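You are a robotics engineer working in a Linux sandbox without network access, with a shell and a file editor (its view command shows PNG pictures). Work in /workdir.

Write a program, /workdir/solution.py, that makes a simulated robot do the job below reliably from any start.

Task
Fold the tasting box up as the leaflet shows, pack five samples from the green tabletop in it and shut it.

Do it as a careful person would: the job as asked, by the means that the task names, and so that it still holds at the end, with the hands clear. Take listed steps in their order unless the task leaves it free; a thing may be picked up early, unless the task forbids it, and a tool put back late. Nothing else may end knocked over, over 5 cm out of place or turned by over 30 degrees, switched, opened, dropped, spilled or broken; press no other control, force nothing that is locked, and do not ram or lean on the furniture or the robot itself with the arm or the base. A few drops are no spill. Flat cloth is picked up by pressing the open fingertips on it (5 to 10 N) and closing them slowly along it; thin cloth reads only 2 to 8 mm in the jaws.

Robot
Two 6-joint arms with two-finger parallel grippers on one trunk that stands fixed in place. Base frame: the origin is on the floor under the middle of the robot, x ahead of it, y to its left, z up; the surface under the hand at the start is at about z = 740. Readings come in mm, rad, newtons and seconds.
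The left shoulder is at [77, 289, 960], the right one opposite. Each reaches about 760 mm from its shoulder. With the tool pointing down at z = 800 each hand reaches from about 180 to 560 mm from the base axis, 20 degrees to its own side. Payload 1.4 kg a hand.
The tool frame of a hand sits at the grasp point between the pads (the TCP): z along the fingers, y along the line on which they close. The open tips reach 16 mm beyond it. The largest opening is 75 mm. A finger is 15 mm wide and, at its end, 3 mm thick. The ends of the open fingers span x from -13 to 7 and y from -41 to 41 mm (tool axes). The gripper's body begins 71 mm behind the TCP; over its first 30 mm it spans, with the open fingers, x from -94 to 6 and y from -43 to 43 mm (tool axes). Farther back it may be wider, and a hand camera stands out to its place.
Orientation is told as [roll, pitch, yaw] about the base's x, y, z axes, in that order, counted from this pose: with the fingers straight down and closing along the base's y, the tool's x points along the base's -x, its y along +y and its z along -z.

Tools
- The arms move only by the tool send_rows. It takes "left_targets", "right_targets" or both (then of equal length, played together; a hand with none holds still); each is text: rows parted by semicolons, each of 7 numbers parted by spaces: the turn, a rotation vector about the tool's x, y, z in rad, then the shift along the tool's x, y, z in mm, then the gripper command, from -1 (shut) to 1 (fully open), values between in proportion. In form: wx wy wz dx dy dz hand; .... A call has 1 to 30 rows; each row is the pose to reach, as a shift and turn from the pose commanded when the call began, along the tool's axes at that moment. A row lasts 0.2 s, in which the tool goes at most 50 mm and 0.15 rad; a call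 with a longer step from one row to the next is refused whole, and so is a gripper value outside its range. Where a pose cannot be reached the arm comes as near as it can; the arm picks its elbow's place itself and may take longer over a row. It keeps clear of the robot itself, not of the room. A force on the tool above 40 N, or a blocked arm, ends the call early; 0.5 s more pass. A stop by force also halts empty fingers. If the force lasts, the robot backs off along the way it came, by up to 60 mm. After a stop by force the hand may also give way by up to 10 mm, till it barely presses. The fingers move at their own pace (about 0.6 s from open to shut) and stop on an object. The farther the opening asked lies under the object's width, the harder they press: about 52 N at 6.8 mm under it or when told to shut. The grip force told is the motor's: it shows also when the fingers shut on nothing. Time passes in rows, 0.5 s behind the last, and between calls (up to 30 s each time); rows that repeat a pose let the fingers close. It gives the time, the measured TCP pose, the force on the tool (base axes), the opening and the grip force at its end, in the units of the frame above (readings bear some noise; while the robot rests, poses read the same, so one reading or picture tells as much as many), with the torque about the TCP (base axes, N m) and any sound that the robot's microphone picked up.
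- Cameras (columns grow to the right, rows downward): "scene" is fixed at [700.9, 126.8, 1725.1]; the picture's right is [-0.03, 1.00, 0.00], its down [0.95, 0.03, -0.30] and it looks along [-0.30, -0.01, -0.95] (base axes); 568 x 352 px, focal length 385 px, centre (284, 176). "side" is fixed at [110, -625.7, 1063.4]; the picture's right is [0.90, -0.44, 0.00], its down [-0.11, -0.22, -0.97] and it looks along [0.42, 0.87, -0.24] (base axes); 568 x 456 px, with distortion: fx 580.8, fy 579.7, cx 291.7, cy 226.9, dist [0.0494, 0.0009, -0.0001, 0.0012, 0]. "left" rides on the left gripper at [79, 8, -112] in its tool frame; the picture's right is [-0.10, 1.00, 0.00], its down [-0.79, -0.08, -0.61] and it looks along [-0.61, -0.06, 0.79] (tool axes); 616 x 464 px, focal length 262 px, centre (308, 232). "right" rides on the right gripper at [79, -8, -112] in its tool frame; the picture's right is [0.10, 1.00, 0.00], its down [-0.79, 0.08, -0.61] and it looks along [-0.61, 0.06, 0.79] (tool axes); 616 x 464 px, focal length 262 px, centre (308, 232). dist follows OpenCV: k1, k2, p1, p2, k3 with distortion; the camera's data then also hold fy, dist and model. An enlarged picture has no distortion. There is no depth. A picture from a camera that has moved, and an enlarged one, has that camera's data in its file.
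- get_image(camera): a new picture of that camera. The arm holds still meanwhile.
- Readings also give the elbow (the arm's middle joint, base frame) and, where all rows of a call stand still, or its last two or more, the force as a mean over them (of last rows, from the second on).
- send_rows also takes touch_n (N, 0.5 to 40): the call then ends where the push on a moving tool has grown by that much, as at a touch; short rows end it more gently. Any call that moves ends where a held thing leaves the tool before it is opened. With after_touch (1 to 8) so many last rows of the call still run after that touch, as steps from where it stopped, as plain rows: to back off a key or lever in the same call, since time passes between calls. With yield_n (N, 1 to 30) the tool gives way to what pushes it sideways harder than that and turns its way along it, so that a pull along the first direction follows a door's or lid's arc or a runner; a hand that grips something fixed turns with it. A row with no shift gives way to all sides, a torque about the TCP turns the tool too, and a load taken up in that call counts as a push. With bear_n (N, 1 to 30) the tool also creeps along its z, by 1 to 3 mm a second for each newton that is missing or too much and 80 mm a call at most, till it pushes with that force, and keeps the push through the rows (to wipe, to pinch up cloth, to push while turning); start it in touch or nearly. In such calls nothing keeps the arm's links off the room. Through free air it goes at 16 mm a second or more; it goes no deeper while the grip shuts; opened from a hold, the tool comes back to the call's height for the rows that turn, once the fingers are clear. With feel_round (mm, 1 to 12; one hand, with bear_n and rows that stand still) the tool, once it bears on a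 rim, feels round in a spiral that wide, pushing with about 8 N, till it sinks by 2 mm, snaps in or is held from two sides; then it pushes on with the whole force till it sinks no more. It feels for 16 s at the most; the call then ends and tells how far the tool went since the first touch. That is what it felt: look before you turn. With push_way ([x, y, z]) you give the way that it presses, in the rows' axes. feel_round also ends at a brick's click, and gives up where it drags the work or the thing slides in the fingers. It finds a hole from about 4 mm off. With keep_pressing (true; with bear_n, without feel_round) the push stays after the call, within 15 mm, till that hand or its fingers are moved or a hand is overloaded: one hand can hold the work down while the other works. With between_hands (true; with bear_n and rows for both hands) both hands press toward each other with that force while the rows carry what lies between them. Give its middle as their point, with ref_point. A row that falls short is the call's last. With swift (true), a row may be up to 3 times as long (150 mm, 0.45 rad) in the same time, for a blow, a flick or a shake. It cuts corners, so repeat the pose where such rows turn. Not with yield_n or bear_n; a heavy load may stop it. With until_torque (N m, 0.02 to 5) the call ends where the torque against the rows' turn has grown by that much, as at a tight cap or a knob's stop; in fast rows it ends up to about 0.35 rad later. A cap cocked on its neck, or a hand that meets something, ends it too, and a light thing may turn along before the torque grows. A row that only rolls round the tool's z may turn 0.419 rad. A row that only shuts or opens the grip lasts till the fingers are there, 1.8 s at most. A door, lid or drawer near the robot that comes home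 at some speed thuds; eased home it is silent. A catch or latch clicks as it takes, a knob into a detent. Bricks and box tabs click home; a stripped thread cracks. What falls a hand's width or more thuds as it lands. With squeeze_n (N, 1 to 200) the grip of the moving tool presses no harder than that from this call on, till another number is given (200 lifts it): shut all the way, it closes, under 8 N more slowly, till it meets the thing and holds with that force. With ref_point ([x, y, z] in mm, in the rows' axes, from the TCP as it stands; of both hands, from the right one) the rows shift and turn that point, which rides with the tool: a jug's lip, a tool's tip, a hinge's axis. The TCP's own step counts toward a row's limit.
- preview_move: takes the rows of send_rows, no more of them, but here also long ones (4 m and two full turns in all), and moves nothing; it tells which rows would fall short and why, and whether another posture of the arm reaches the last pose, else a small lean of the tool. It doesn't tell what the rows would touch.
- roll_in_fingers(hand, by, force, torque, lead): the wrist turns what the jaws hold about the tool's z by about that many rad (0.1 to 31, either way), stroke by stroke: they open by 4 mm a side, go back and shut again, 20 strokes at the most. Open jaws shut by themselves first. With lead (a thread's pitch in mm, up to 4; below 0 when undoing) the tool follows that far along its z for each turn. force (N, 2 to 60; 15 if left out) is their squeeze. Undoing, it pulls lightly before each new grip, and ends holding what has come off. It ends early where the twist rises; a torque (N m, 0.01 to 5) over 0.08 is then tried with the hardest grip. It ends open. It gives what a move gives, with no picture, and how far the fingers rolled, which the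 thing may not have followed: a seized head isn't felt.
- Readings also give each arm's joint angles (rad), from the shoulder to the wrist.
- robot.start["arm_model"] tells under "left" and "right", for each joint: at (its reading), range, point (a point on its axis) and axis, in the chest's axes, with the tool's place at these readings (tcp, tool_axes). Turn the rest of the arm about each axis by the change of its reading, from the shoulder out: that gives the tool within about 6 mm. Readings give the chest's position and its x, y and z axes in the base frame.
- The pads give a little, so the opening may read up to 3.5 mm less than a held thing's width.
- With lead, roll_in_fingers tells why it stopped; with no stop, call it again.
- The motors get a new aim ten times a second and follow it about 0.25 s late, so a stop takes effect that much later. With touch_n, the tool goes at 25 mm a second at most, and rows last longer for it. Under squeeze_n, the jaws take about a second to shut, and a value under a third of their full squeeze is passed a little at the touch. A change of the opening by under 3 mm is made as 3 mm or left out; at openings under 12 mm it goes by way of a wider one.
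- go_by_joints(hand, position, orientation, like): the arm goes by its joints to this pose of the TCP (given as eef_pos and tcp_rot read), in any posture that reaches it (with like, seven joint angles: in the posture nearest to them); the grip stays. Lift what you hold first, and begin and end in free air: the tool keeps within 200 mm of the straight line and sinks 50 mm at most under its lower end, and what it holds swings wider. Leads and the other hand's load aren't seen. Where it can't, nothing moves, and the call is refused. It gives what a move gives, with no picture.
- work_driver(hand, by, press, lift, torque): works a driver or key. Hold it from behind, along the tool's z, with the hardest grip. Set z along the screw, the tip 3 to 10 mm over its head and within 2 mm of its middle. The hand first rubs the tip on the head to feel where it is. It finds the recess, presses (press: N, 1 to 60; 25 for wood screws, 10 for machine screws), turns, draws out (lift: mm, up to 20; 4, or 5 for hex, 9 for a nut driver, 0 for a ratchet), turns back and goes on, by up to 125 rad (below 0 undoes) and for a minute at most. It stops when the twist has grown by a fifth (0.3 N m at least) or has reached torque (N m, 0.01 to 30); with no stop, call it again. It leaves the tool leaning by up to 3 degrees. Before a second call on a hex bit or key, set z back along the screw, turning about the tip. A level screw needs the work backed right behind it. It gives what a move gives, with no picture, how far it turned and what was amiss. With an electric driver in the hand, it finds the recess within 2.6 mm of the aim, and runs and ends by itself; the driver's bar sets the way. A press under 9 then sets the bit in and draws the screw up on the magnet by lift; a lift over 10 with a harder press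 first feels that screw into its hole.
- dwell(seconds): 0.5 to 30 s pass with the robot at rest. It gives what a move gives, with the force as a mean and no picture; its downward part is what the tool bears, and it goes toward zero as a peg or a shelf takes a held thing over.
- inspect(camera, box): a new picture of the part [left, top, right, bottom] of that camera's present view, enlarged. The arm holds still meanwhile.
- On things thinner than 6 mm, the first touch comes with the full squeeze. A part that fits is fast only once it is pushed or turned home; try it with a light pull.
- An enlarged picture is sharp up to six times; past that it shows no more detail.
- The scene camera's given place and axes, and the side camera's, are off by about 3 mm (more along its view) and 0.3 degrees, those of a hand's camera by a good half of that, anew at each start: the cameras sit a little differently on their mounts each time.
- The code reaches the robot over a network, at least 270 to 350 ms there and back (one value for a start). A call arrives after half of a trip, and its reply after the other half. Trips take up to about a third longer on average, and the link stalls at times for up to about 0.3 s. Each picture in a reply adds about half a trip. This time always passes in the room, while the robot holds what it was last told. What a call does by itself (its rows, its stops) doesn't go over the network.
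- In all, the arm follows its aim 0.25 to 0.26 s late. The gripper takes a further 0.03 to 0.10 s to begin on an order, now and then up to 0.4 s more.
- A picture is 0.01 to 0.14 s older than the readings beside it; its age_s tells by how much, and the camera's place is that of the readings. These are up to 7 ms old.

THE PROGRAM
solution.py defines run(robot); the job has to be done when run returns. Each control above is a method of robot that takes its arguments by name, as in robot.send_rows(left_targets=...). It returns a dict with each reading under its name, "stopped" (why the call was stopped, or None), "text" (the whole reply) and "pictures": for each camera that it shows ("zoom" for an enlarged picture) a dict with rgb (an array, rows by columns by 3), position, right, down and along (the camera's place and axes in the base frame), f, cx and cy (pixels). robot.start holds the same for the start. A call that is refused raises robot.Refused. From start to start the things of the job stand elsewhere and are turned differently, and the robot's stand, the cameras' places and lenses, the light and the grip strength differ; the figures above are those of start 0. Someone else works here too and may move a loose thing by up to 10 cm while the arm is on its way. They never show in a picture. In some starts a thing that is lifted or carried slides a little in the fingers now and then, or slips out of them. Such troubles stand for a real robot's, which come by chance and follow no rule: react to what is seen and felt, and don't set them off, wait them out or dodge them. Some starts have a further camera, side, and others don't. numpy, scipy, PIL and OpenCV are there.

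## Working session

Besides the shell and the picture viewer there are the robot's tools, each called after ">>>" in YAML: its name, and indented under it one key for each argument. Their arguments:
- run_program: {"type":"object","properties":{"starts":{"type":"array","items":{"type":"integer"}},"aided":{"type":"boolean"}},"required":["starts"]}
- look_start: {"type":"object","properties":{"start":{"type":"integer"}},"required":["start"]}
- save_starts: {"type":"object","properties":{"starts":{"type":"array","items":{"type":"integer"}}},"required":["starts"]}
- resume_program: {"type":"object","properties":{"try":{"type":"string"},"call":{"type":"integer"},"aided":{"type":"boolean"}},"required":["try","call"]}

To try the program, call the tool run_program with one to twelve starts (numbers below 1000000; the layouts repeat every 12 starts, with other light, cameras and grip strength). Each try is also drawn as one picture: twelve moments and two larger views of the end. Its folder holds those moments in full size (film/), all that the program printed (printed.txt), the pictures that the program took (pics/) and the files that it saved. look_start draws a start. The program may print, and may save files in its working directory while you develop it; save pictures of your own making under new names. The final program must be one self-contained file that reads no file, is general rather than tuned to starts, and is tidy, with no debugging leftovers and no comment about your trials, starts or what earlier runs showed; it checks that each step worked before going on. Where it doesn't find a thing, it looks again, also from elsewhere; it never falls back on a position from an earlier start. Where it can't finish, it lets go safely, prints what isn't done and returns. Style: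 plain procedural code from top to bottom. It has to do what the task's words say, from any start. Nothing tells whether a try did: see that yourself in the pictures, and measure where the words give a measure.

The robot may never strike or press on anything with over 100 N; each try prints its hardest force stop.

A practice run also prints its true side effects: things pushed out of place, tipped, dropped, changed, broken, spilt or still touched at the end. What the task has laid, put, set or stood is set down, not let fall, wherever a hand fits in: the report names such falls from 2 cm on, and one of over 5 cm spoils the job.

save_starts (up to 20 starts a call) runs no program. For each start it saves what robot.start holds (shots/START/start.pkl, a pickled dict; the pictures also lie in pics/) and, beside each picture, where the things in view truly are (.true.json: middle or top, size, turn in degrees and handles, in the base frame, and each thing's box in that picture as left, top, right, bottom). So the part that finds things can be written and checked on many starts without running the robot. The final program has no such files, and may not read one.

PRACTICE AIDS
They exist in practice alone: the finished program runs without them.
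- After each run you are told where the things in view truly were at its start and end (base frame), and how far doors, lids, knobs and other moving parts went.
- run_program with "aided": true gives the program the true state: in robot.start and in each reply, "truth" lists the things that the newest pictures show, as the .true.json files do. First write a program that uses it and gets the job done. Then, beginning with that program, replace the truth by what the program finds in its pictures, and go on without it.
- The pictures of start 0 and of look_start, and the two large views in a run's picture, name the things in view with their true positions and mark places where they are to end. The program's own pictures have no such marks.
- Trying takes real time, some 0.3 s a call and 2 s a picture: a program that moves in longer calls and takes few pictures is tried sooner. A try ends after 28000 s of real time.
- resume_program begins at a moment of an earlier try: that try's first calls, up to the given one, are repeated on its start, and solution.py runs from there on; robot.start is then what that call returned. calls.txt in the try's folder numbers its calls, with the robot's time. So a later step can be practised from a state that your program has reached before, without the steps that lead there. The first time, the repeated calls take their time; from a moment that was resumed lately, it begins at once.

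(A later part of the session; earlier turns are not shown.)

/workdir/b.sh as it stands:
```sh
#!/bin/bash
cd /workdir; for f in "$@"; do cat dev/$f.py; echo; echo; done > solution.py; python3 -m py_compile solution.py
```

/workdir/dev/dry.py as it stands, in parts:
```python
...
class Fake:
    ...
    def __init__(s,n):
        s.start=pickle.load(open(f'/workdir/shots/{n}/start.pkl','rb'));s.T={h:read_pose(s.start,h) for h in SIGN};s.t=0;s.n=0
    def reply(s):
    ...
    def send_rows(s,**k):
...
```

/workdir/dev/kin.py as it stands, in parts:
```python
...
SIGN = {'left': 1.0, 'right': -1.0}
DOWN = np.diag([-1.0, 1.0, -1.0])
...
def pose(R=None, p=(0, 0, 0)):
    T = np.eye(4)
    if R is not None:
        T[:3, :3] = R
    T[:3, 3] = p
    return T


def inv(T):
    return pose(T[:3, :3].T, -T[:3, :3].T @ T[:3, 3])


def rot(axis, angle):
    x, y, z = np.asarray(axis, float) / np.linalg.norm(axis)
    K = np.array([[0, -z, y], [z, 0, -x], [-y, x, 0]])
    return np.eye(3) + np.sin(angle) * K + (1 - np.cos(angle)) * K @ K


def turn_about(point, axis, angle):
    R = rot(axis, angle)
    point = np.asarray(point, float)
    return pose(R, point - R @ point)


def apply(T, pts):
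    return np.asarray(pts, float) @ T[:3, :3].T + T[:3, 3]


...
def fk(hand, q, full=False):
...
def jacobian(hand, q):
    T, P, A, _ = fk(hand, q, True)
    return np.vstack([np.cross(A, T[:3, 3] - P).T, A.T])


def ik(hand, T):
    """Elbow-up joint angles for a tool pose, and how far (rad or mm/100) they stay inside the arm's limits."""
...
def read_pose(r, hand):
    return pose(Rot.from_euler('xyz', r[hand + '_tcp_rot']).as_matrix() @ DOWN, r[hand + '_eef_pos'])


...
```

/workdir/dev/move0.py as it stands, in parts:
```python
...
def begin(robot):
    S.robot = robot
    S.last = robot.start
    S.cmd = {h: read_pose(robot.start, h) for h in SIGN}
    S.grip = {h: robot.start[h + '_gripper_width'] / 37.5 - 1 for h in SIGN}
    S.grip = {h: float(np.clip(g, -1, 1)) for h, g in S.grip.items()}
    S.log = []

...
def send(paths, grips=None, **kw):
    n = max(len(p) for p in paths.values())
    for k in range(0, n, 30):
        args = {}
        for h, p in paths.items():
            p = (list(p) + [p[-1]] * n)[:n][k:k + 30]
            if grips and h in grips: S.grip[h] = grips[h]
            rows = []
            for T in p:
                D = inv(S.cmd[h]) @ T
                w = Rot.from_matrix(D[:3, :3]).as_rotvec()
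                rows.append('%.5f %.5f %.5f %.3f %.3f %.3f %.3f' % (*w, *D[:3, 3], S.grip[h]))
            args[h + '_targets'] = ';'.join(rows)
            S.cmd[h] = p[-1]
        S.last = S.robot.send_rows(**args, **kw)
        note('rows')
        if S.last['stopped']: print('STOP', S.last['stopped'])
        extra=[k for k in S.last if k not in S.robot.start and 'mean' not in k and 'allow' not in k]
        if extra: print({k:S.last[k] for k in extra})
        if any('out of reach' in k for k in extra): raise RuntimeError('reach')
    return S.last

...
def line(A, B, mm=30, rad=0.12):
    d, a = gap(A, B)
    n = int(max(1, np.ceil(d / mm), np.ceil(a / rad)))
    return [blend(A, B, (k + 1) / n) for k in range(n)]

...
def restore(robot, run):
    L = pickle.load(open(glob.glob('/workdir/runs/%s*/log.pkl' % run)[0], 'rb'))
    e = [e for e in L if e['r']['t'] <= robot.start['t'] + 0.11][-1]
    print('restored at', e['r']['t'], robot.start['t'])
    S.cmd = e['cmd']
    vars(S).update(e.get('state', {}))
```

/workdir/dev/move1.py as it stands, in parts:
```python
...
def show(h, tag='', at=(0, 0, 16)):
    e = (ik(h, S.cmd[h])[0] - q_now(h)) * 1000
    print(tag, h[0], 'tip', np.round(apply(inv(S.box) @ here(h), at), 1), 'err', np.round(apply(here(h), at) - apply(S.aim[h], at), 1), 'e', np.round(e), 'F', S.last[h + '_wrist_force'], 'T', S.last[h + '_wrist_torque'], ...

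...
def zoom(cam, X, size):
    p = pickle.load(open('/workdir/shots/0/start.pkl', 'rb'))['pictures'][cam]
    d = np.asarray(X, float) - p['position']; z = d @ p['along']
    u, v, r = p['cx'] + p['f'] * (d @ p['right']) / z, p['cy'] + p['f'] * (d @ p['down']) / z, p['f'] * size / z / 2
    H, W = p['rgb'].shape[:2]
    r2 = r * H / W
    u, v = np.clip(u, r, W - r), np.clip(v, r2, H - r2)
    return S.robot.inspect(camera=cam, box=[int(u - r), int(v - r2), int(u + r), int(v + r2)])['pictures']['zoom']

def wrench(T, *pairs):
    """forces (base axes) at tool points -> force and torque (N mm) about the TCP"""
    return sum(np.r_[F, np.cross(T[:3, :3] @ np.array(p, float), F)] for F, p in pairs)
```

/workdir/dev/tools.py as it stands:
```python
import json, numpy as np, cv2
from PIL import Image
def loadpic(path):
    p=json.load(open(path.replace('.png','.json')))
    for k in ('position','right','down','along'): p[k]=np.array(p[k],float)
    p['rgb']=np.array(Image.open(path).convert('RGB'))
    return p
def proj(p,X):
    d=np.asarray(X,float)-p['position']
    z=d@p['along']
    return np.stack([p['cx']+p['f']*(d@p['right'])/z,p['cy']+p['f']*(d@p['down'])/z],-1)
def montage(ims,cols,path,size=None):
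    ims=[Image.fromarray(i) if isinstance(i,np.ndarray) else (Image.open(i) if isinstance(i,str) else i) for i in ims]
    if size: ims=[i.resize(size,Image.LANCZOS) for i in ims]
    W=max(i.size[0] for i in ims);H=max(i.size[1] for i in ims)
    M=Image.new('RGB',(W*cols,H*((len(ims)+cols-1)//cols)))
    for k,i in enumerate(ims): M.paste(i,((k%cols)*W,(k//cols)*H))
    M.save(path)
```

View /workdir/start0/pics/000_scene.png

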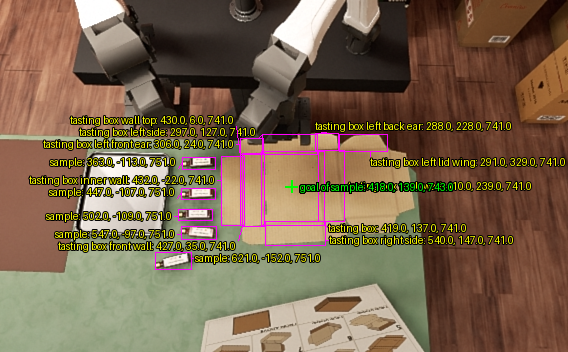

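View /workdir/start0/pics/000_side.png

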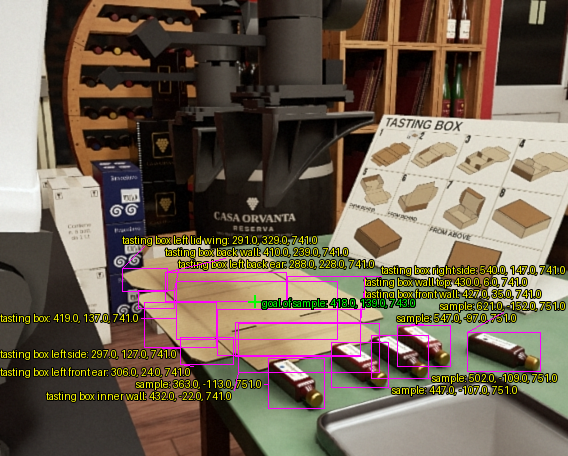

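```bash
cd /workdir; ls pics runs/010_start0 runs/010_start0/pics runs/002_start10/pics runs/003_start0/pics; cat runs/010_start0/printed.txt; cat runs/010_start0/calls.txt | tail -20
```

```text
pics:

runs/002_start10/pics:
000_left.json
000_left.png
000_right.json
000_right.png
000_scene.json
000_scene.png
000_side.json
000_side.png
001_zoom.json
001_zoom.png
002_zoom.json
002_zoom.png
003_zoom.json
003_zoom.png
004_zoom.json
004_zoom.png
005_zoom.json
005_zoom.png

runs/003_start0/pics:
000_left.json
000_left.png
000_right.json
000_right.png
000_scene.json
000_scene.png
000_side.json
000_side.png
004_left.json
004_left.png

runs/010_start0:
calls.txt
film
film.png
log.pkl
pics
printed.txt
solution.py

runs/010_start0/pics:
034_zoom.json
034_zoom.png
041_left.json
041_left.png
042_zoom.json
042_zoom.png
047_zoom.json
047_zoom.png
restored at 29.4 40.2
squeeze l tip [79.6 27.9 -0.7] err [-1.8 -2.3 -0.7] e [ -4. 105.  57. -99. -63.  -7.] F [7.5, -2.5, 19.2] T [0.06, 0.79, 0.08] w 68.8
      out [148.3  27.6  -3.4] 13.3     right_side=6.5 [([422.0, 137.0, 741.0], 5.0, 0)]
t10 l tip [96.2 25.5  1.1] err [ 8.1 -3.9 -0.7] e [  3.  82.  46.  26. -57.  20.] F [3.3, -0.9, 12.2] T [0.04, 0.4, -0.01] w 47.5
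      out [142.7  25.7  11.1] 11.4     right_side=20.3 [([418.0, 136.0, 741.0], 5.0, 0)]
t20 l tip [93.3 26.5  1. ] err [15.5 -2.2  1. ] e [ 15.  71.  70. 116. -74.  55.] F [7.0, 0.1, 12.5] T [-0.04, 0.45, -0.14] w 47.5
      out [137.2  26.6  19.2] 11.1     right_side=31.1 [([418.0, 136.0, 741.0], 5.0, 0)]
t28 l tip [89.4 27.4 -0. ] err [11.6 -1.7 -0. ] e [ 16.  69.  66. 164. -83.  67.] F [8.2, -0.1, 10.7] T [0.08, 0.31, -0.2] w 47.5
      out [130.6  27.5  23.6] 9.9     right_side=38.9 [([417.0, 136.0, 741.0], 5.0, 0)]
t36 l tip [86.1 27.2 -0.3] err [ 8.2 -2.2 -0.4] e [ 18.  67.  79. 177. -84.  53.] F [7.6, 0.4, 12.7] T [-0.12, 0.3, -0.1] w 47.2
      out [124.1  27.6  27.7] 9.8     right_side=45.5 [([414.0, 135.0, 741.0], 5.0, 0)]
STOP stopped in row 3 (left hand): the arm was blocked; the commanded pose is now the measured one
{'stops so far': 1, 'stopped in row 3 (left hand)': 'the arm was blocked; the commanded pose is now the measured one'}
t42 l tip [90.  27.   6.2] err [11.8 -2.1  5.8] e [ 20.  84.  74. 224. -97.  54.] F [-0.5, -0.8, 2.2] T [-0.09, 0.28, -0.01] w 46.0
      out [123.3  27.9  38. ] 9.3     right_side=51.9 [([412.0, 135.0, 741.0], 5.0, 0)]
STOP stopped in row 3 (left hand): the held thing left the tool; the commanded pose is now the measured one
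{'stops so far': 1, 'stopped in row 3 (left hand)': 'the held thing left the tool; the commanded pose is now the measured one'}
t30 l tip [128.6   9.7  69.7] err [ 39.4 -17.1  63.5] e [ -32.  166. -159.  475. -155.   57.] F [-0.5, 0.7, -3.4] T [-0.09, -0.02, 0.04] w 21.0
      out [141.9  11.   85.9] 0.0     right_side=24.1 [([410.0, 135.0, 741.0], 5.0, 0)]
{'stops so far': 1}
t20 l tip [128.8   9.2  68.6] err [ 40.8 -17.4  65.1] e [ -39.  216. -219.  492. -169.   39.] F [-4.3, 1.5, -1.3] T [0.04, -0.11, -0.01] w 0.5
      out [129.2   9.2  68.9] 0.1     right_side=24.1 [([410.0, 135.0, 741.0], 5.0, 0)]
{'stops so far': 1}
t10 l tip [126.3   4.6  74.6] err [ 48.3 -21.4  74.6] e [ -42.  290. -261.  475. -160.    7.] F [-6.6, 2.9, 0.8] T [0.01, -0.12, 0.0] w 0.5
      out [126.7   4.6  74.9] 0.0     right_side=24.1 [([410.0, 135.0, 741.0], 5.0, 0)]
{'stops so far': 1}
t0 l tip [132.1   1.7  79.8] err [ 54.3 -23.8  79.8] e [ -42.  363. -332.  482. -145.  -27.] F [-9.3, 3.1, 1.1] T [0.0, -0.11, 0.06] w 0.5
      out [132.5   1.7  80. ] 0.2     right_side=24.1 [([410.0, 135.0, 741.0], 5.0, 0)]
{'stops so far': 1}
upright l tip [137.2   4.2  92.4] err [ 42.4 -22.3  89.4] e [ -48.  391. -423.  496. -116.  -28.] F [-5.6, 1.2, -2.3] T [-0.1, -0.08, -0.03] w 0.5
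      out [137.6   4.2  92.6] 0.0     right_side=24.1 [([410.0, 135.0, 741.0], 5.0, 0)]
{'stops so far': 1}
open l tip [112.    3.2  80.3] err [ 45.1 -23.1  77.3] e [ -48.  392. -423.  497. -115.  -29.] F [1.0, -1.0, 0.4] T [-0.03, 0.01, -0.01] w 56.0
      out [162.5   4.2 104.5] 0.1     right_side=24.1 [([410.0, 135.0, 741.0], 5.0, 0)]
    10 s right_side=24.1 [([410.0, 135.0, 741.0], 5.0, 0)]
16 40.2 s dwell
17 43.1 s send_rows
18 44.9 s send_rows
19 47.4 s send_rows
20 51.3 s send_rows
21 53.2 s send_rows
22 54.9 s send_rows
23 56.5 s send_rows
24 58.5 s send_rows
25 58.8 s inspect
26 60.7 s send_rows
27 62.6 s send_rows
28 64.5 s send_rows
29 66.3 s send_rows
30 69.0 s send_rows
31 69.3 s get_image
32 69.8 s inspect
33 73.1 s send_rows
34 83.9 s dwell
35 84.3 s inspect
```

```bash
cd /workdir; python3 -c "
from PIL import Image
import glob
for f in sorted(glob.glob('runs/002_start10/pics/*zoom.png')): print(f, Image.open(f).size)
"; python3 - <<'E'
import sys; sys.path.insert(0,'/workdir/dev')
from tools import *
montage(['/workdir/runs/002_start10/pics/00%d_zoom.png'%k for k in (1,2,3,4)],2,'/tmp/m.png')
E
```

```text
runs/002_start10/pics/001_zoom.png (568, 453)
runs/002_start10/pics/002_zoom.png (568, 453)
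runs/002_start10/pics/003_zoom.png (568, 453)
runs/002_start10/pics/004_zoom.png (568, 453)
runs/002_start10/pics/005_zoom.png (568, 352)
```

View /tmp/m.png

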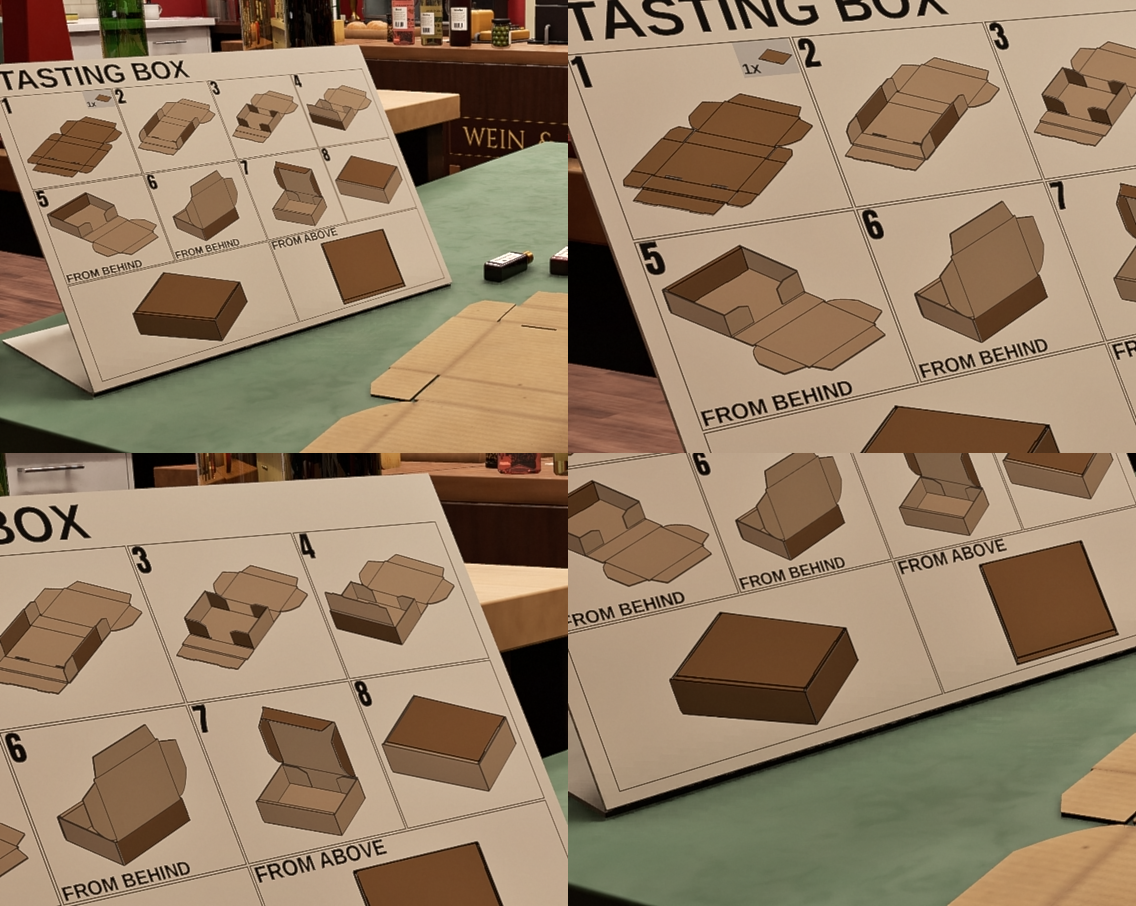

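View /workdir/runs/010_start0/pics/034_zoom.png

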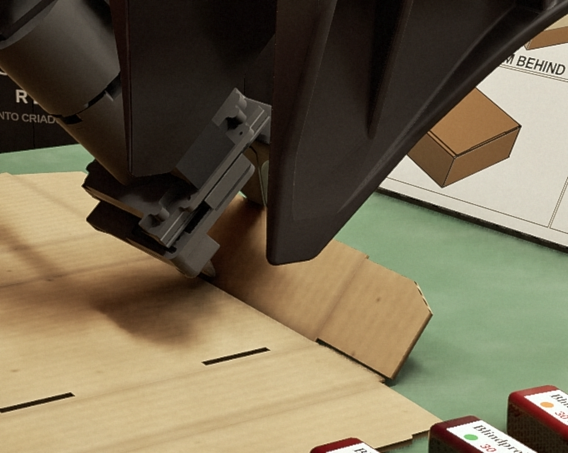

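```bash
cd /workdir; python3 - <<'E'
import json,glob,numpy as np,pickle
for n in range(12):
    seen={}
    for f in glob.glob(f'shots/{n}/pics/*.true.json'):
        for x in json.load(open(f)) if isinstance(json.load(open(f)),list) else json.load(open(f)).get('things',[]):
            key=(x['name'],tuple(np.round(np.array(x.get('centre',x.get('top',[0,0,0])))/5)))
            seen[key]=x
    names=sorted(set(k[0] for k in seen))
    if n==0:
        print(names); print([v for k,v in seen.items() if k[0] in('sample','tasting box')][:3])
    b=[v for k,v in seen.items() if k[0]=='tasting box'][0]
    s=sorted((tuple(int(a) for a in v['centre'][:2]),int(v['yaw'])) for k,v in seen.items() if k[0]=='sample')
    st=pickle.load(open(f'shots/{n}/start.pkl','rb'))
    print(n,b['centre'][:2],b['yaw'],s,'side' in st['pictures'], np.round(st['pictures']['scene']['position']))
E
python3 - <<'E'
import sys,pickle; sys.path.insert(0,'/workdir/dev')
from tools import *
ims=[]
for n in range(12):
    p=pickle.load(open(f'/workdir/shots/{n}/start.pkl','rb'))['pictures']['scene']
    for k in ('position','right','down','along'): p[k]=np.array(p[k],float)
    xs=np.arange(100,850,2.5); ys=np.arange(550,-600,-2.5)
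    X,Y=np.meshgrid(xs[::-1],ys,indexing='ij')
    uv=proj(p,np.stack([X,Y,np.full_like(X,741)],-1)).astype(np.float32)-.5
    im=cv2.remap(p['rgb'],uv[...,0],uv[...,1],cv2.INTER_LINEAR)
    for x in range(200,801,100): cv2.line(im,(0,int((847.5-x)/2.5)),(8,int((847.5-x)/2.5)),(255,255,0))
    for y in range(-500,501,100): cv2.line(im,(int((550-y)/2.5),290),(int((550-y)/2.5),299),(255,255,0),2 if y==0 else 1)
    for s in (1,-1): cv2.circle(im,(int((550-300*s)/2.5),int((847.5-60)/2.5)),int(520/2.5),(0,255,255),1)
    cv2.putText(im,str(n),(12,20),0,.7,(255,0,0),2)
    ims.append(im)
montage(ims,3,'/tmp/m.png')
E
```

```text
['sample', 'tasting box', 'tasting box back wall', 'tasting box front wall', 'tasting box inner wall', 'tasting box inside', 'tasting box left back ear', 'tasting box left front ear', 'tasting box left lid wing', 'tasting box left side', 'tasting box right side', 'tasting box wall top']
[{'name': 'tasting box', 'centre': [419.0, 137.0, 741.0], 'size': [193.0, 153.0, 3.0], 'yaw': 5.0, 'tilt': 0, 'foot_top_z': [740.0, 743.0], 'box': [273, 108, 405, 249]}, {'name': 'sample', 'centre': [547.0, -97.0, 751.0], 'size': [84.0, 25.0, 22.0], 'yaw': -93.0, 'tilt': 0, 'foot_top_z': [740.0, 762.0]}, {'name': 'sample', 'centre': [363.0, -113.0, 751.0], 'size': [84.0, 25.0, 22.0], 'yaw': -84.0, 'tilt': 0, 'foot_top_z': [740.0, 762.0], 'box': [116, 151, 185, 180]}]
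0 [419.0, 137.0] 5.0 [((363, -113), -84), ((447, -107), -86), ((502, -109), -87), ((547, -97), -93), ((621, -152), -75)] True [ 701.  127. 1725.]
1 [448.0, 135.0] 7.0 [((277, -69), -82), ((337, -111), -96), ((459, -127), -95), ((523, -116), -88), ((586, -145), -96)] True [ 727.  141. 1720.]
2 [327.0, 119.0] 11.0 [((242, -139), -70), ((339, -158), -73), ((410, -180), -86), ((460, -127), -93), ((515, -108), -90)] True [ -13.  -38. 2048.]
3 [504.0, 191.0] 16.0 [((406, -59), -86), ((486, -72), -96), ((535, -68), -94), ((596, -65), -109), ((719, 3), -88)] True [ 857.  258. 1701.]
4 [342.0, -18.0] 6.0 [((251, -246), -72), ((338, -270), -101), ((412, -264), -92), ((471, -257), -91), ((540, -306), -108)] True [  86. -167. 1713.]
5 [530.0, 31.0] 20.0 [((395, -220), -100), ((467, -202), -81), ((535, -242), -89), ((606, -278), -116), ((710, -226), -119)] True [ 320.  196. 1715.]
6 [487.0, 185.0] -1.0 [((355, -50), -76), ((435, -125), -100), ((509, -81), -97), ((570, -114), -87), ((646, -100), -72)] True [ 919.  286. 2132.]
7 [348.0, 45.0] -21.0 [((256, -227), -97), ((323, -228), -91), ((423, -194), -61), ((516, -102), -88), ((540, -226), -100)] True [ 616.  170. 2095.]
8 [470.0, 35.0] -5.0 [((316, -150), -101), ((394, -260), -84), ((462, -241), -93), ((510, -228), -93), ((577, -328), -118)] True [ 853. -195. 2059.]
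9 [452.0, 96.0] 17.0 [((330, -149), -96), ((431, -176), -74), ((503, -174), -99), ((573, -230), -91), ((619, -237), -87)] True [ 572.  136. 1774.]
10 [499.0, 162.0] 6.0 [((379, -109), -89), ((472, -94), -104), ((554, -96), -76), ((616, -125), -87), ((669, -68), -97)] True [ 714.  248. 1743.]
11 [405.0, 178.0] 19.0 [((239, -81), -101), ((314, -92), -101), ((377, -121), -103), ((440, -89), -99), ((547, -116), -121)] True [ 374.  253. 2122.]
```

View /tmp/m.png

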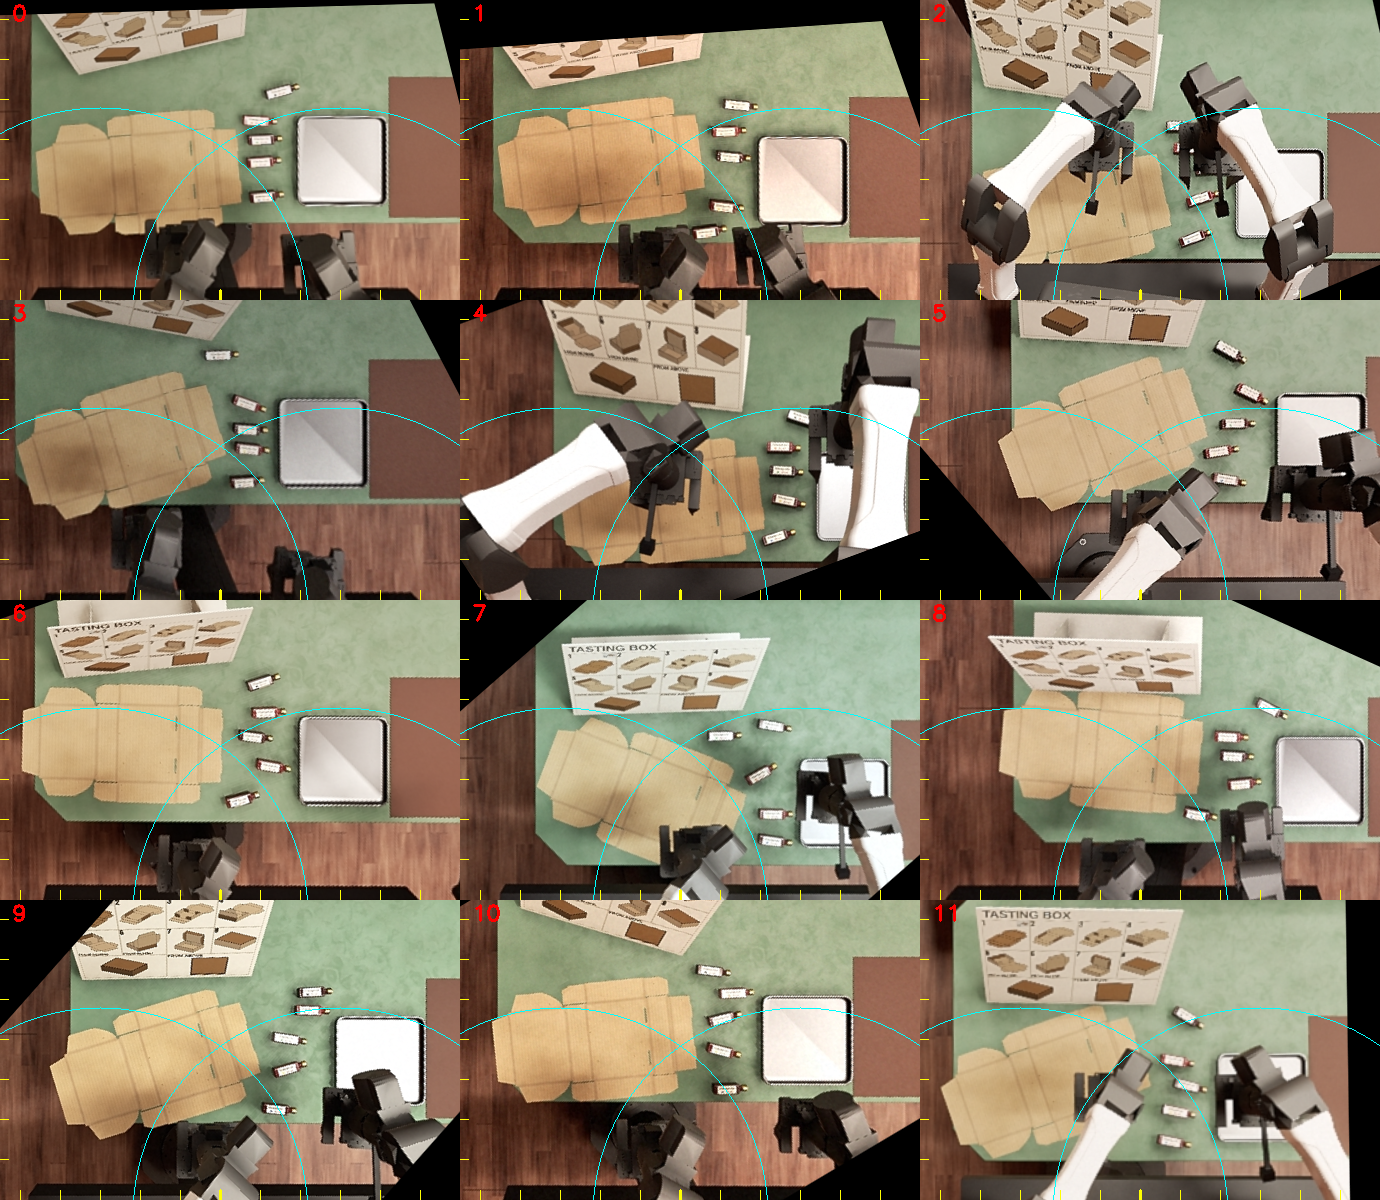

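```bash
cd /workdir; cat > dev/move2.py <<'E'
import pickle, time, copy, glob
from types import SimpleNamespace
S = SimpleNamespace()
MASS = [0, 1.47, 0.98, 0.47, 0.4, 0.7]
STIFF = np.array([80, 80, 80, 10, 10, 10.0])
RUB = np.array([4, 22, 17, 9, 9, 9]) / 1000
CAL0 = {'left': [-3.88, -7.77, 14.9, -17.98, -16.78, 17.66, -0.38, 0.28, -17.57, 0, -2.89, -1.21, 0, 1.32, 1.22, 5.15, 20.84, 0, -3.15, -1.87, -1.41, -1.08, -0.6, -0.89, 1.53, -22.85, 1.64, 5.52, 3.17, 4.91],
        'right': [4.76, 3.15, 2.9, -3.28, 19.32, -25.6, -0.22, -1.18, -25.57, 0.87, -1.37, -0.7, 0, 0.63, 0.3, 12.1, 14.05, 0, -3.23, -1.1, 0.05, -0.46, -1.51, -1.72, 0.13, -16.57, 3.93, 1.92, 5.16, 4.58]}
TIP = np.array([-3.0, 0, 16])

def delta(x):
    return pose(Rot.from_rotvec(x[:3]).as_matrix(), x[3:6])

def grav(h, q):
    T, P, A, L = fk(h, q, True)
    coms = [P[0], (P[1] + P[2]) / 2, (P[2] + P[3]) / 2, (P[3] + P[4]) / 2, P[4] + 10 * T[:3, 2], P[4] + 80 * T[:3, 2]]
    return np.array([sum(np.cross(coms[k] - P[j], [0, 0, -9.81 * MASS[k] / 1000]) @ A[j] for k in range(j, 6)) for j in range(6)])

def true_fk(h, q, s=0):
    x = np.array(CAL0[h])
    T = fk(h, q + (x[:6] + x[12:18] * grav(h, q) + x[18:24] * s) / 1000)
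    return pose(p=[400, 100, 740]) @ delta(np.r_[x[24:27] / 1000, x[27:30]]) @ pose(p=[-400, -100, -740]) @ T @ delta([0, 0, x[8] / 1000, 0, 0, 0])

def joints_for(h, T):
    R = T
    for _ in range(2):
        q, m = ik(h, R)
        R = R @ inv(true_fk(h, q)) @ T
    return ik(h, R)

def q_now(h):
    return ik(h, read_pose(S.last, h))[0]

def here(h):
    q = q_now(h)
    return true_fk(h, q, np.tanh((ik(h, S.cmd[h])[0] - q) / 0.005))

def blend(A, B, f, at=np.zeros(3)):
    R = A[:3, :3] @ Rot.from_rotvec(Rot.from_matrix(A[:3, :3].T @ B[:3, :3]).as_rotvec() * f).as_matrix()
    return pose(R, (1 - f) * apply(A, at) + f * apply(B, at) - R @ at)

def gap(A, B):
    return np.linalg.norm(A[:3, 3] - B[:3, 3]), Rot.from_matrix(A[:3, :3].T @ B[:3, :3]).magnitude()

def steps(A, B, mm, rad):
    d, a = gap(A, B)
    return int(max(1, np.ceil(d / mm), np.ceil(a / rad)))

def begin(robot):
    S.robot, S.last, S.log = robot, robot.start, []
    S.cmd = {h: read_pose(robot.start, h) for h in SIGN}
    S.grip = {h: 1.0 for h in SIGN}
    S.aim = {h: here(h) for h in SIGN}
    S.slip = {h: np.zeros(6) for h in SIGN}
    S.push = {h: np.zeros(6) for h in SIGN}
    S.rows = {h: [] for h in SIGN}

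def wrench(T, *pairs):
    """forces (base axes) at tool points -> force and torque (N mm) about the TCP"""
    return sum((np.r_[F, np.cross(T[:3, :3] @ np.array(p, float), F)] for F, p in pairs), np.zeros(6))

def glide(h, T=None, mm=30, rad=0.12, push=None, width=None, rows=1, at=TIP):
    A, F0 = S.aim[h], S.push[h]
    T = A if T is None else T
    F1 = np.zeros(6) if push is None else wrench(T, (push, at)) if len(push) == 3 else np.array(push, float)
    if width is not None:
        S.grip[h] = float(np.clip(width / 37.5 - 1, -1, 1))
    n = max(rows, steps(A, T, mm, rad))
    prev = joints_for(h, A)[0]
    for k in range(1, n + 1):
        q, m = joints_for(h, blend(A, T, k / n, np.array(at, float)))
        assert m > 0, (h, q, m)
        S.slip[h] = np.clip(S.slip[h] + (q - prev) / 0.004, -1, 1)
        prev = q
        c = q + RUB * S.slip[h] + jacobian(h, q).T @ (F0 + (F1 - F0) * k / n) / 1000 / STIFF
        last, C = S.rows[h][-1][0] if S.rows[h] else S.cmd[h], fk(h, c)
        j = steps(last, C, 48, 0.145)
        S.rows[h] += [(blend(last, C, (i + 1) / j), S.grip[h]) for i in range(j)]
    S.aim[h], S.push[h] = T, F1

def wait(h, n, width=None):
    if width is not None:
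        S.grip[h] = float(np.clip(width / 37.5 - 1, -1, 1))
    S.rows[h] += [(S.rows[h][-1][0] if S.rows[h] else S.cmd[h], S.grip[h])] * n

def play(**kw):
    while any(S.rows.values()):
        hands = [h for h in SIGN if S.rows[h]]
        n = min(30, max(len(S.rows[h]) for h in hands))
        args = {}
        for h in hands:
            part = (S.rows[h][:n] + [S.rows[h][-1]] * n)[:n]
            S.rows[h] = S.rows[h][n:]
            D = [(inv(S.cmd[h]) @ T, g) for T, g in part]
            args[h + '_targets'] = ';'.join('%.5f %.5f %.5f %.3f %.3f %.3f %.3f' % (*Rot.from_matrix(T[:3, :3]).as_rotvec(), *T[:3, 3], g) for T, g in D)
            S.cmd[h] = part[-1][0]
        S.last = S.robot.send_rows(**args, **kw)
        extra = [k for k in S.last if k not in S.robot.start and 'mean' not in k and 'allow' not in k and 'so far' not in k and 'stopped' not in k and k != 'truth']
        if extra: print({k: S.last[k] for k in extra})
        if S.last['stopped'] or any('out of reach' in k for k in extra):
            print('STOP', S.last['stopped'])
            for h in hands:
                S.cmd[h] = read_pose(S.last, h)
                S.aim[h], S.push[h], S.slip[h], S.rows[h] = here(h), np.zeros(6), np.zeros(6), []
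        note('rows')
    return not S.last['stopped']

def note(kind, **kw):
    S.log.append(dict(kind=kind, state=copy.deepcopy({k: v for k, v in vars(S).items() if k not in ('robot', 'log', 'last')}), cmd={h: S.cmd[h].copy() for h in SIGN}, r={k: v for k, v in S.last.items() if k not in ('pictures',)}, **kw))

def save():
    pickle.dump(S.log, open('log.pkl', 'wb'))

def restore(robot, run):
    L = pickle.load(open(glob.glob('/workdir/runs/%s*/log.pkl' % run)[0], 'rb'))
    S.log = [e for e in L if e['r']['t'] <= robot.start['t'] + 0.11]
    for e in S.log: e.pop('pic', None)
    if S.log:
        print('restored at', S.log[-1]['r']['t'], robot.start['t'])
        vars(S).update(copy.deepcopy(S.log[-1]['state']))
        S.rows = {h: [] for h in SIGN}

def tool(p, yaw=0, lean=(0, 0), at=TIP):
    """In the box's frame: the tool point `at` on p, turned by yaw, the top leaning by (u, v) degrees."""
    a = np.radians(np.array(lean, float))
    R = Rot.from_rotvec([-a[1], a[0], 0]).as_matrix() @ rot([0, 0, 1], np.radians(yaw)) @ DOWN
    return S.box @ pose(R, p) @ pose(p=-np.array(at, float))

def way(F):
    return S.box[:3, :3] @ np.array(F, float)

def truth():
    return {x['name'][12:].replace('left', 'near').replace('right', 'far').replace(' wall', '').replace('wall ', '').replace('lid wing', 'wing'): x['now'] for x in S.last.get('truth') or [] if 'now' in x}

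def true_box():
    for x in S.last.get('truth') or []:
        if x['name'] == 'tasting box':
            return x['centre'], x['yaw'], x['tilt']

def sync_box():
    c, yaw, _ = true_box()
    S.box = pose(rot([0, 0, 1], np.radians(yaw)), [c[0], c[1], 740])

def show(tag='', hands=('left',), at=TIP):
    s = '%s:' % tag
    for h in hands:
        s += ' %s%s err%s F%s w%.0f' % (h[0], np.round(apply(inv(S.box) @ here(h), at)).astype(int), np.round(S.box[:3, :3].T @ (apply(here(h), at) - apply(S.aim[h], at))).astype(int), np.round(S.last[h + '_wrist_force']).astype(int), S.last[h + '_gripper_width'])
    print(s, '|', ' '.join('%s=%.0f' % (''.join(w[0] for w in k.split()) if ' ' in k else k, v) for k, v in truth().items() if abs(v) > 1.5), true_box())

def snap(cam, tag=''):
    r = S.robot.get_image(camera=cam)
    note('pic', hand=cam, pic=r['pictures'][cam], tag=tag)
    return r['pictures'][cam]

def zoom(cam, X, size):
    p = pickle.load(open('/workdir/shots/0/start.pkl', 'rb'))['pictures'][cam]
    d = apply(S.box, X) - p['position']; z = d @ p['along']
    u, v, r = p['cx'] + p['f'] * (d @ p['right']) / z, p['cy'] + p['f'] * (d @ p['down']) / z, p['f'] * size / z / 2
    H, W = p['rgb'].shape[:2]
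    r2 = r * H / W
    u, v = np.clip(u, r, W - r), np.clip(v, r2, H - r2)
    return S.robot.inspect(camera=cam, box=[int(u - r), int(v - r2), int(u + r), int(v + r2)])['pictures']['zoom']
E
cat > /tmp/reach.py <<'E'
import sys; sys.path.insert(0,'/workdir/dev')
exec(open('/workdir/dev/kin.py').read()); exec(open('/workdir/dev/move2.py').read())
for c in ([380,130],[380,60],[420,190]):
  S.box=pose(p=[*c,740]); print('box',c)
  for name,h,p in (('far edge','left',(152,0,0)),('far edge v50','left',(152,50,0)),('near edge','left',(-152,0,0)),('hold floor','right',(0,-45,3)),('hold front','right',(0,-100,3)),('R far edge','right',(152,-50,0)),('R near edge','right',(-152,-50,0))):
    s=''
    for lu in (-60,-45,-30,-15,0,15,30,45,60):
        ok=[lv for lv in (-45,-30,-15,0,15,30,45) if ik(h,tool(p,0,(lu,lv)))[1]>0.06]
        s+=' %d:%s'%(lu,'%d..%d'%(ok[0],ok[-1]) if ok else '-')
    print('  %-13s'%name,s)
E
python3 /tmp/reach.py
```

```text
box [380, 130]
  far edge       -60:-45..45 -45:-45..45 -30:-45..45 -15:-15..45 0:15..45 15:- 30:- 45:- 60:-
  far edge v50   -60:-45..45 -45:-45..45 -30:-45..45 -15:-30..45 0:0..45 15:- 30:- 45:- 60:-
  near edge      -60:-30..0 -45:-45..0 -30:-45..15 -15:-45..45 0:-45..45 15:-45..45 30:-30..45 45:-15..45 60:15..45
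  hold floor     -60:-30..30 -45:-45..15 -30:-45..15 -15:-45..0 0:-45..0 15:-45..-30 30:-45..-45 45:- 60:-
  hold front     -60:-30..30 -45:-45..30 -30:-45..30 -15:-45..15 0:-45..0 15:-45..-15 30:-45..-30 45:- 60:-
  R far edge     -60:-45..15 -45:-45..0 -30:-45..-15 -15:-45..-30 0:- 15:- 30:- 45:- 60:-
  R near edge    -60:-30..15 -45:-45..15 -30:-45..15 -15:-45..15 0:-45..15 15:-45..15 30:-45..0 45:-45..-15 60:-45..-45
box [380, 60]
  far edge       -60:-45..45 -45:-30..45 -30:-30..45 -15:0..45 0:30..45 15:- 30:- 45:- 60:-
  far edge v50   -60:-45..45 -45:-45..45 -30:-30..45 -15:-15..45 0:15..45 15:- 30:- 45:- 60:-
  near edge      -60:-30..15 -45:-45..15 -30:-45..30 -15:-45..45 0:-45..45 15:-30..45 30:-15..45 45:0..45 60:30..45
  hold floor     -60:-30..30 -45:-45..30 -30:-45..30 -15:-45..15 0:-45..15 15:-45..-15 30:-45..-30 45:- 60:-
  hold front     -60:-15..45 -45:-45..45 -30:-45..45 -15:-45..30 0:-45..15 15:-45..0 30:-45..-15 45:- 60:-
  R far edge     -60:-45..30 -45:-45..15 -30:-45..0 -15:-45..-15 0:-45..-45 15:- 30:- 45:- 60:-
  R near edge    -60:-30..30 -45:-30..30 -30:-45..30 -15:-45..30 0:-45..30 15:-45..15 30:-45..15 45:-45..0 60:-45..-30
box [420, 190]
  far edge       -60:-45..45 -45:-45..45 -30:-45..45 -15:-15..45 0:- 15:- 30:- 45:- 60:-
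  far edge v50   -60:-45..45 -45:-45..45 -30:-45..45 -15:-30..45 0:- 15:- 30:- 45:- 60:-
  near edge      -60:-45..-15 -45:-45..-15 -30:-45..45 -15:-45..45 0:-45..45 15:-45..45 30:-30..45 45:-15..45 60:-
  hold floor     -60:-45..15 -45:-45..0 -30:-45..0 -15:-45..-15 0:-45..-30 15:-45..-45 30:- 45:- 60:-
  hold front     -60:-45..15 -45:-45..15 -30:-45..15 -15:-45..0 0:-45..-15 15:-45..-45 30:- 45:- 60:-
  R far edge     -60:-45..0 -45:-45..-15 -30:-45..-30 -15:- 0:- 15:- 30:- 45:- 60:-
  R near edge    -60:-45..15 -45:-45..15 -30:-45..15 -15:-45..0 0:-45..0 15:-45..-15 30:-45..-30 45:-45..-45 60:-
```

```bash
cd /workdir; cat > dev/exp_c.py <<'E'
def run(robot):
    begin(robot); sync_box()
    L, R = 'left', 'right'
    try:
        # drag
        glide(L, tool([0, 20, 40], 0, (0, 0)), 45); glide(L, tool([0, 20, 3], 0), 10); glide(L, push=[0, 0, -7], rows=3); play(); show('press')
        D = pose(p=[370 - S.box[0, 3], 120 - S.box[1, 3], 0]) @ turn_about(S.box[:3, 3], [0, 0, 1], np.radians(-5))
        glide(L, D @ S.aim[L], 8, push=[0, 0, -7]); wait(L, 3); play(); show('dragged')
        glide(L, rows=2); glide(L, pose(p=[0, 0, 50]) @ S.aim[L], 15); wait(L, 2); play(); show('up'); sync_box()
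        # holder
        glide(L, tool([120, 45, 40], -90, (0, 15)), 45, width=62)
        glide(R, tool([-20, -45, 60], 90, (0, -30)), 45); play()
        glide(R, tool([-20, -45, 3], 90, (0, -30)), 10); glide(R, push=[0, 0, -18], rows=4)
        IN = lambda w: np.array([-3, -w / 2, 16.0])
        OUT = lambda w: np.array([-3, w / 2, 16.0])
        P = lambda u, z, t, w: tool([u, 45, z], -90, (-t, 15), at=IN(w))
        glide(L, P(92, 12, -2, 62), 10)
        T = P(92, 3, -2, 62); glide(L, T, 3, push=wrench(T, ([0, 0, -3], IN(62)), ([0, 0, -3], OUT(62)))); wait(L, 2); play(); show('down', (L, R), IN(62))
        T = P(93, 0, -2, 54); glide(L, T, 3, push=wrench(T, ([0, 0, -16], IN(54)), ([0, 0, -4], OUT(54))), width=0); wait(L, 6); play(squeeze_n=15)
        w = S.last['left_gripper_width']; show('squeeze', at=IN(w))
        for t in (10, 20, 30):
            glide(L, P(94, 0, t, w), 3, 0.04, push=[0, 0, -18], at=IN(w)); play(); w = S.last['left_gripper_width']; show('t%d' % t, at=IN(w))
        zoom('side', [60, 0, 60], 450)
        glide(L, P(94, 0, 8, w), 3, 0.06, push=[0, 0, -8], at=IN(w)); glide(L, P(94, 3, 5, w), rows=2, at=IN(w)); wait(L, 3, 75); play(); show('open', at=IN(75))
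        # hook
        Q = lambda u, z: tool([u, 45, z], -90, (0, 15), at=OUT(75))
        glide(L, Q(152, 7), 5, at=OUT(75)); wait(L, 2); play(); show('hook', at=OUT(75))
        glide(L, Q(144, 7), 3, push=way([-4, 0, 0]), at=OUT(75), rows=3); wait(L, 2); play(); show('pull', at=OUT(75))
        for u, z, F in ((140, 16, (-4, 0, 2)), (130, 26, (-4, 0, 2)), (115, 32, (-4, 0, 1)), (96, 32, (-4, 0, 0))):
            glide(L, Q(u, z), 4, push=way(F), at=OUT(75)); wait(L, 2); play(); show('arc', at=OUT(75))
        zoom('side', [60, 0, 60], 450)
        glide(L, Q(135, 32), 8, at=OUT(75)); wait(L, 2); play(); show('back', at=OUT(75))
        glide(L, Q(75, 32), 6, push=way([-4, 0, -2]), at=OUT(75)); wait(L, 3); play(); show('fold', at=OUT(75))
        glide(L, Q(125, 32), 8, at=OUT(75)); wait(L, 2); play(); show('back', at=OUT(75))
    finally:
        save()
E
cat > dev/dry.py <<'E'
# dry run of solution.py against a perfect arm, to catch errors and reach problems
import sys,pickle,json,numpy as np
sys.path.insert(0,'/workdir');sys.path.insert(0,'/workdir/dev')
import os;os.chdir('/tmp')
from kin import *
import solution
class Fake:
    class Refused(Exception): pass
    def __init__(s,n):
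        s.start=pickle.load(open(f'/workdir/shots/{n}/start.pkl','rb'));s.T={h:read_pose(s.start,h) for h in SIGN};s.t=0;s.n=0
        s.start['truth']=[dict(name='tasting box',centre=[*map(float,sys.argv[2:4])]+[741] if len(sys.argv)>2 else [370,120,741],yaw=0,tilt=0)]
        if os.environ.get('T0'):
            import glob
            run,t=os.environ['T0'].split(':'); s.t=s.start['t']=float(t)
            e=[e for e in pickle.load(open(glob.glob('/workdir/runs/%s*/log.pkl'%run)[0],'rb')) if e['r']['t']<=s.t+.11][-1]
            s.T=dict(e['cmd']); s.start.update(e['r'])
    def reply(s):
        r=dict(s.start);r['t']=s.t;s.n+=1
        for h in SIGN:
            r[h+'_eef_pos']=s.T[h][:3,3].tolist();r[h+'_tcp_rot']=Rot.from_matrix(s.T[h][:3,:3]@DOWN).as_euler('xyz').tolist()
        r['pictures']=dict(r['pictures'],zoom=r['pictures']['scene'])
        return r
    def send_rows(s,**k):
        for h in SIGN:
            if h+'_targets' in k:
                rows=[np.array(x.split(),float) for x in k[h+'_targets'].split(';')];prev=np.eye(4)
                for x in rows:
                    D=pose(Rot.from_rotvec(x[:3]).as_matrix(),x[3:6]);E=inv(prev)@D;prev=D
                    assert np.linalg.norm(E[:3,3])<=50 and Rot.from_matrix(E[:3,:3]).magnitude()<=.15,'step'
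                s.T[h]=s.T[h]@D
        s.t+=.2*len(rows)+.85
        return s.reply()
    def __getattr__(s,n): return lambda **k:s.reply()
f=Fake(int(sys.argv[1]));solution.run(f);print('time',f.t,'calls',f.n)
E
./b.sh kin move2 exp_c; python3 dev/dry.py 0 | tail -3
```

```text
fold: l[31 52 21] err[-44   7 -11] F[0 0 0] w75 |  ([370, 120, 741], 0, 0)
back: l[126  45  26] err[ 1  0 -6] F[0 0 0] w75 |  ([370, 120, 741], 0, 0)
time 45.95000000000001 calls 21
```

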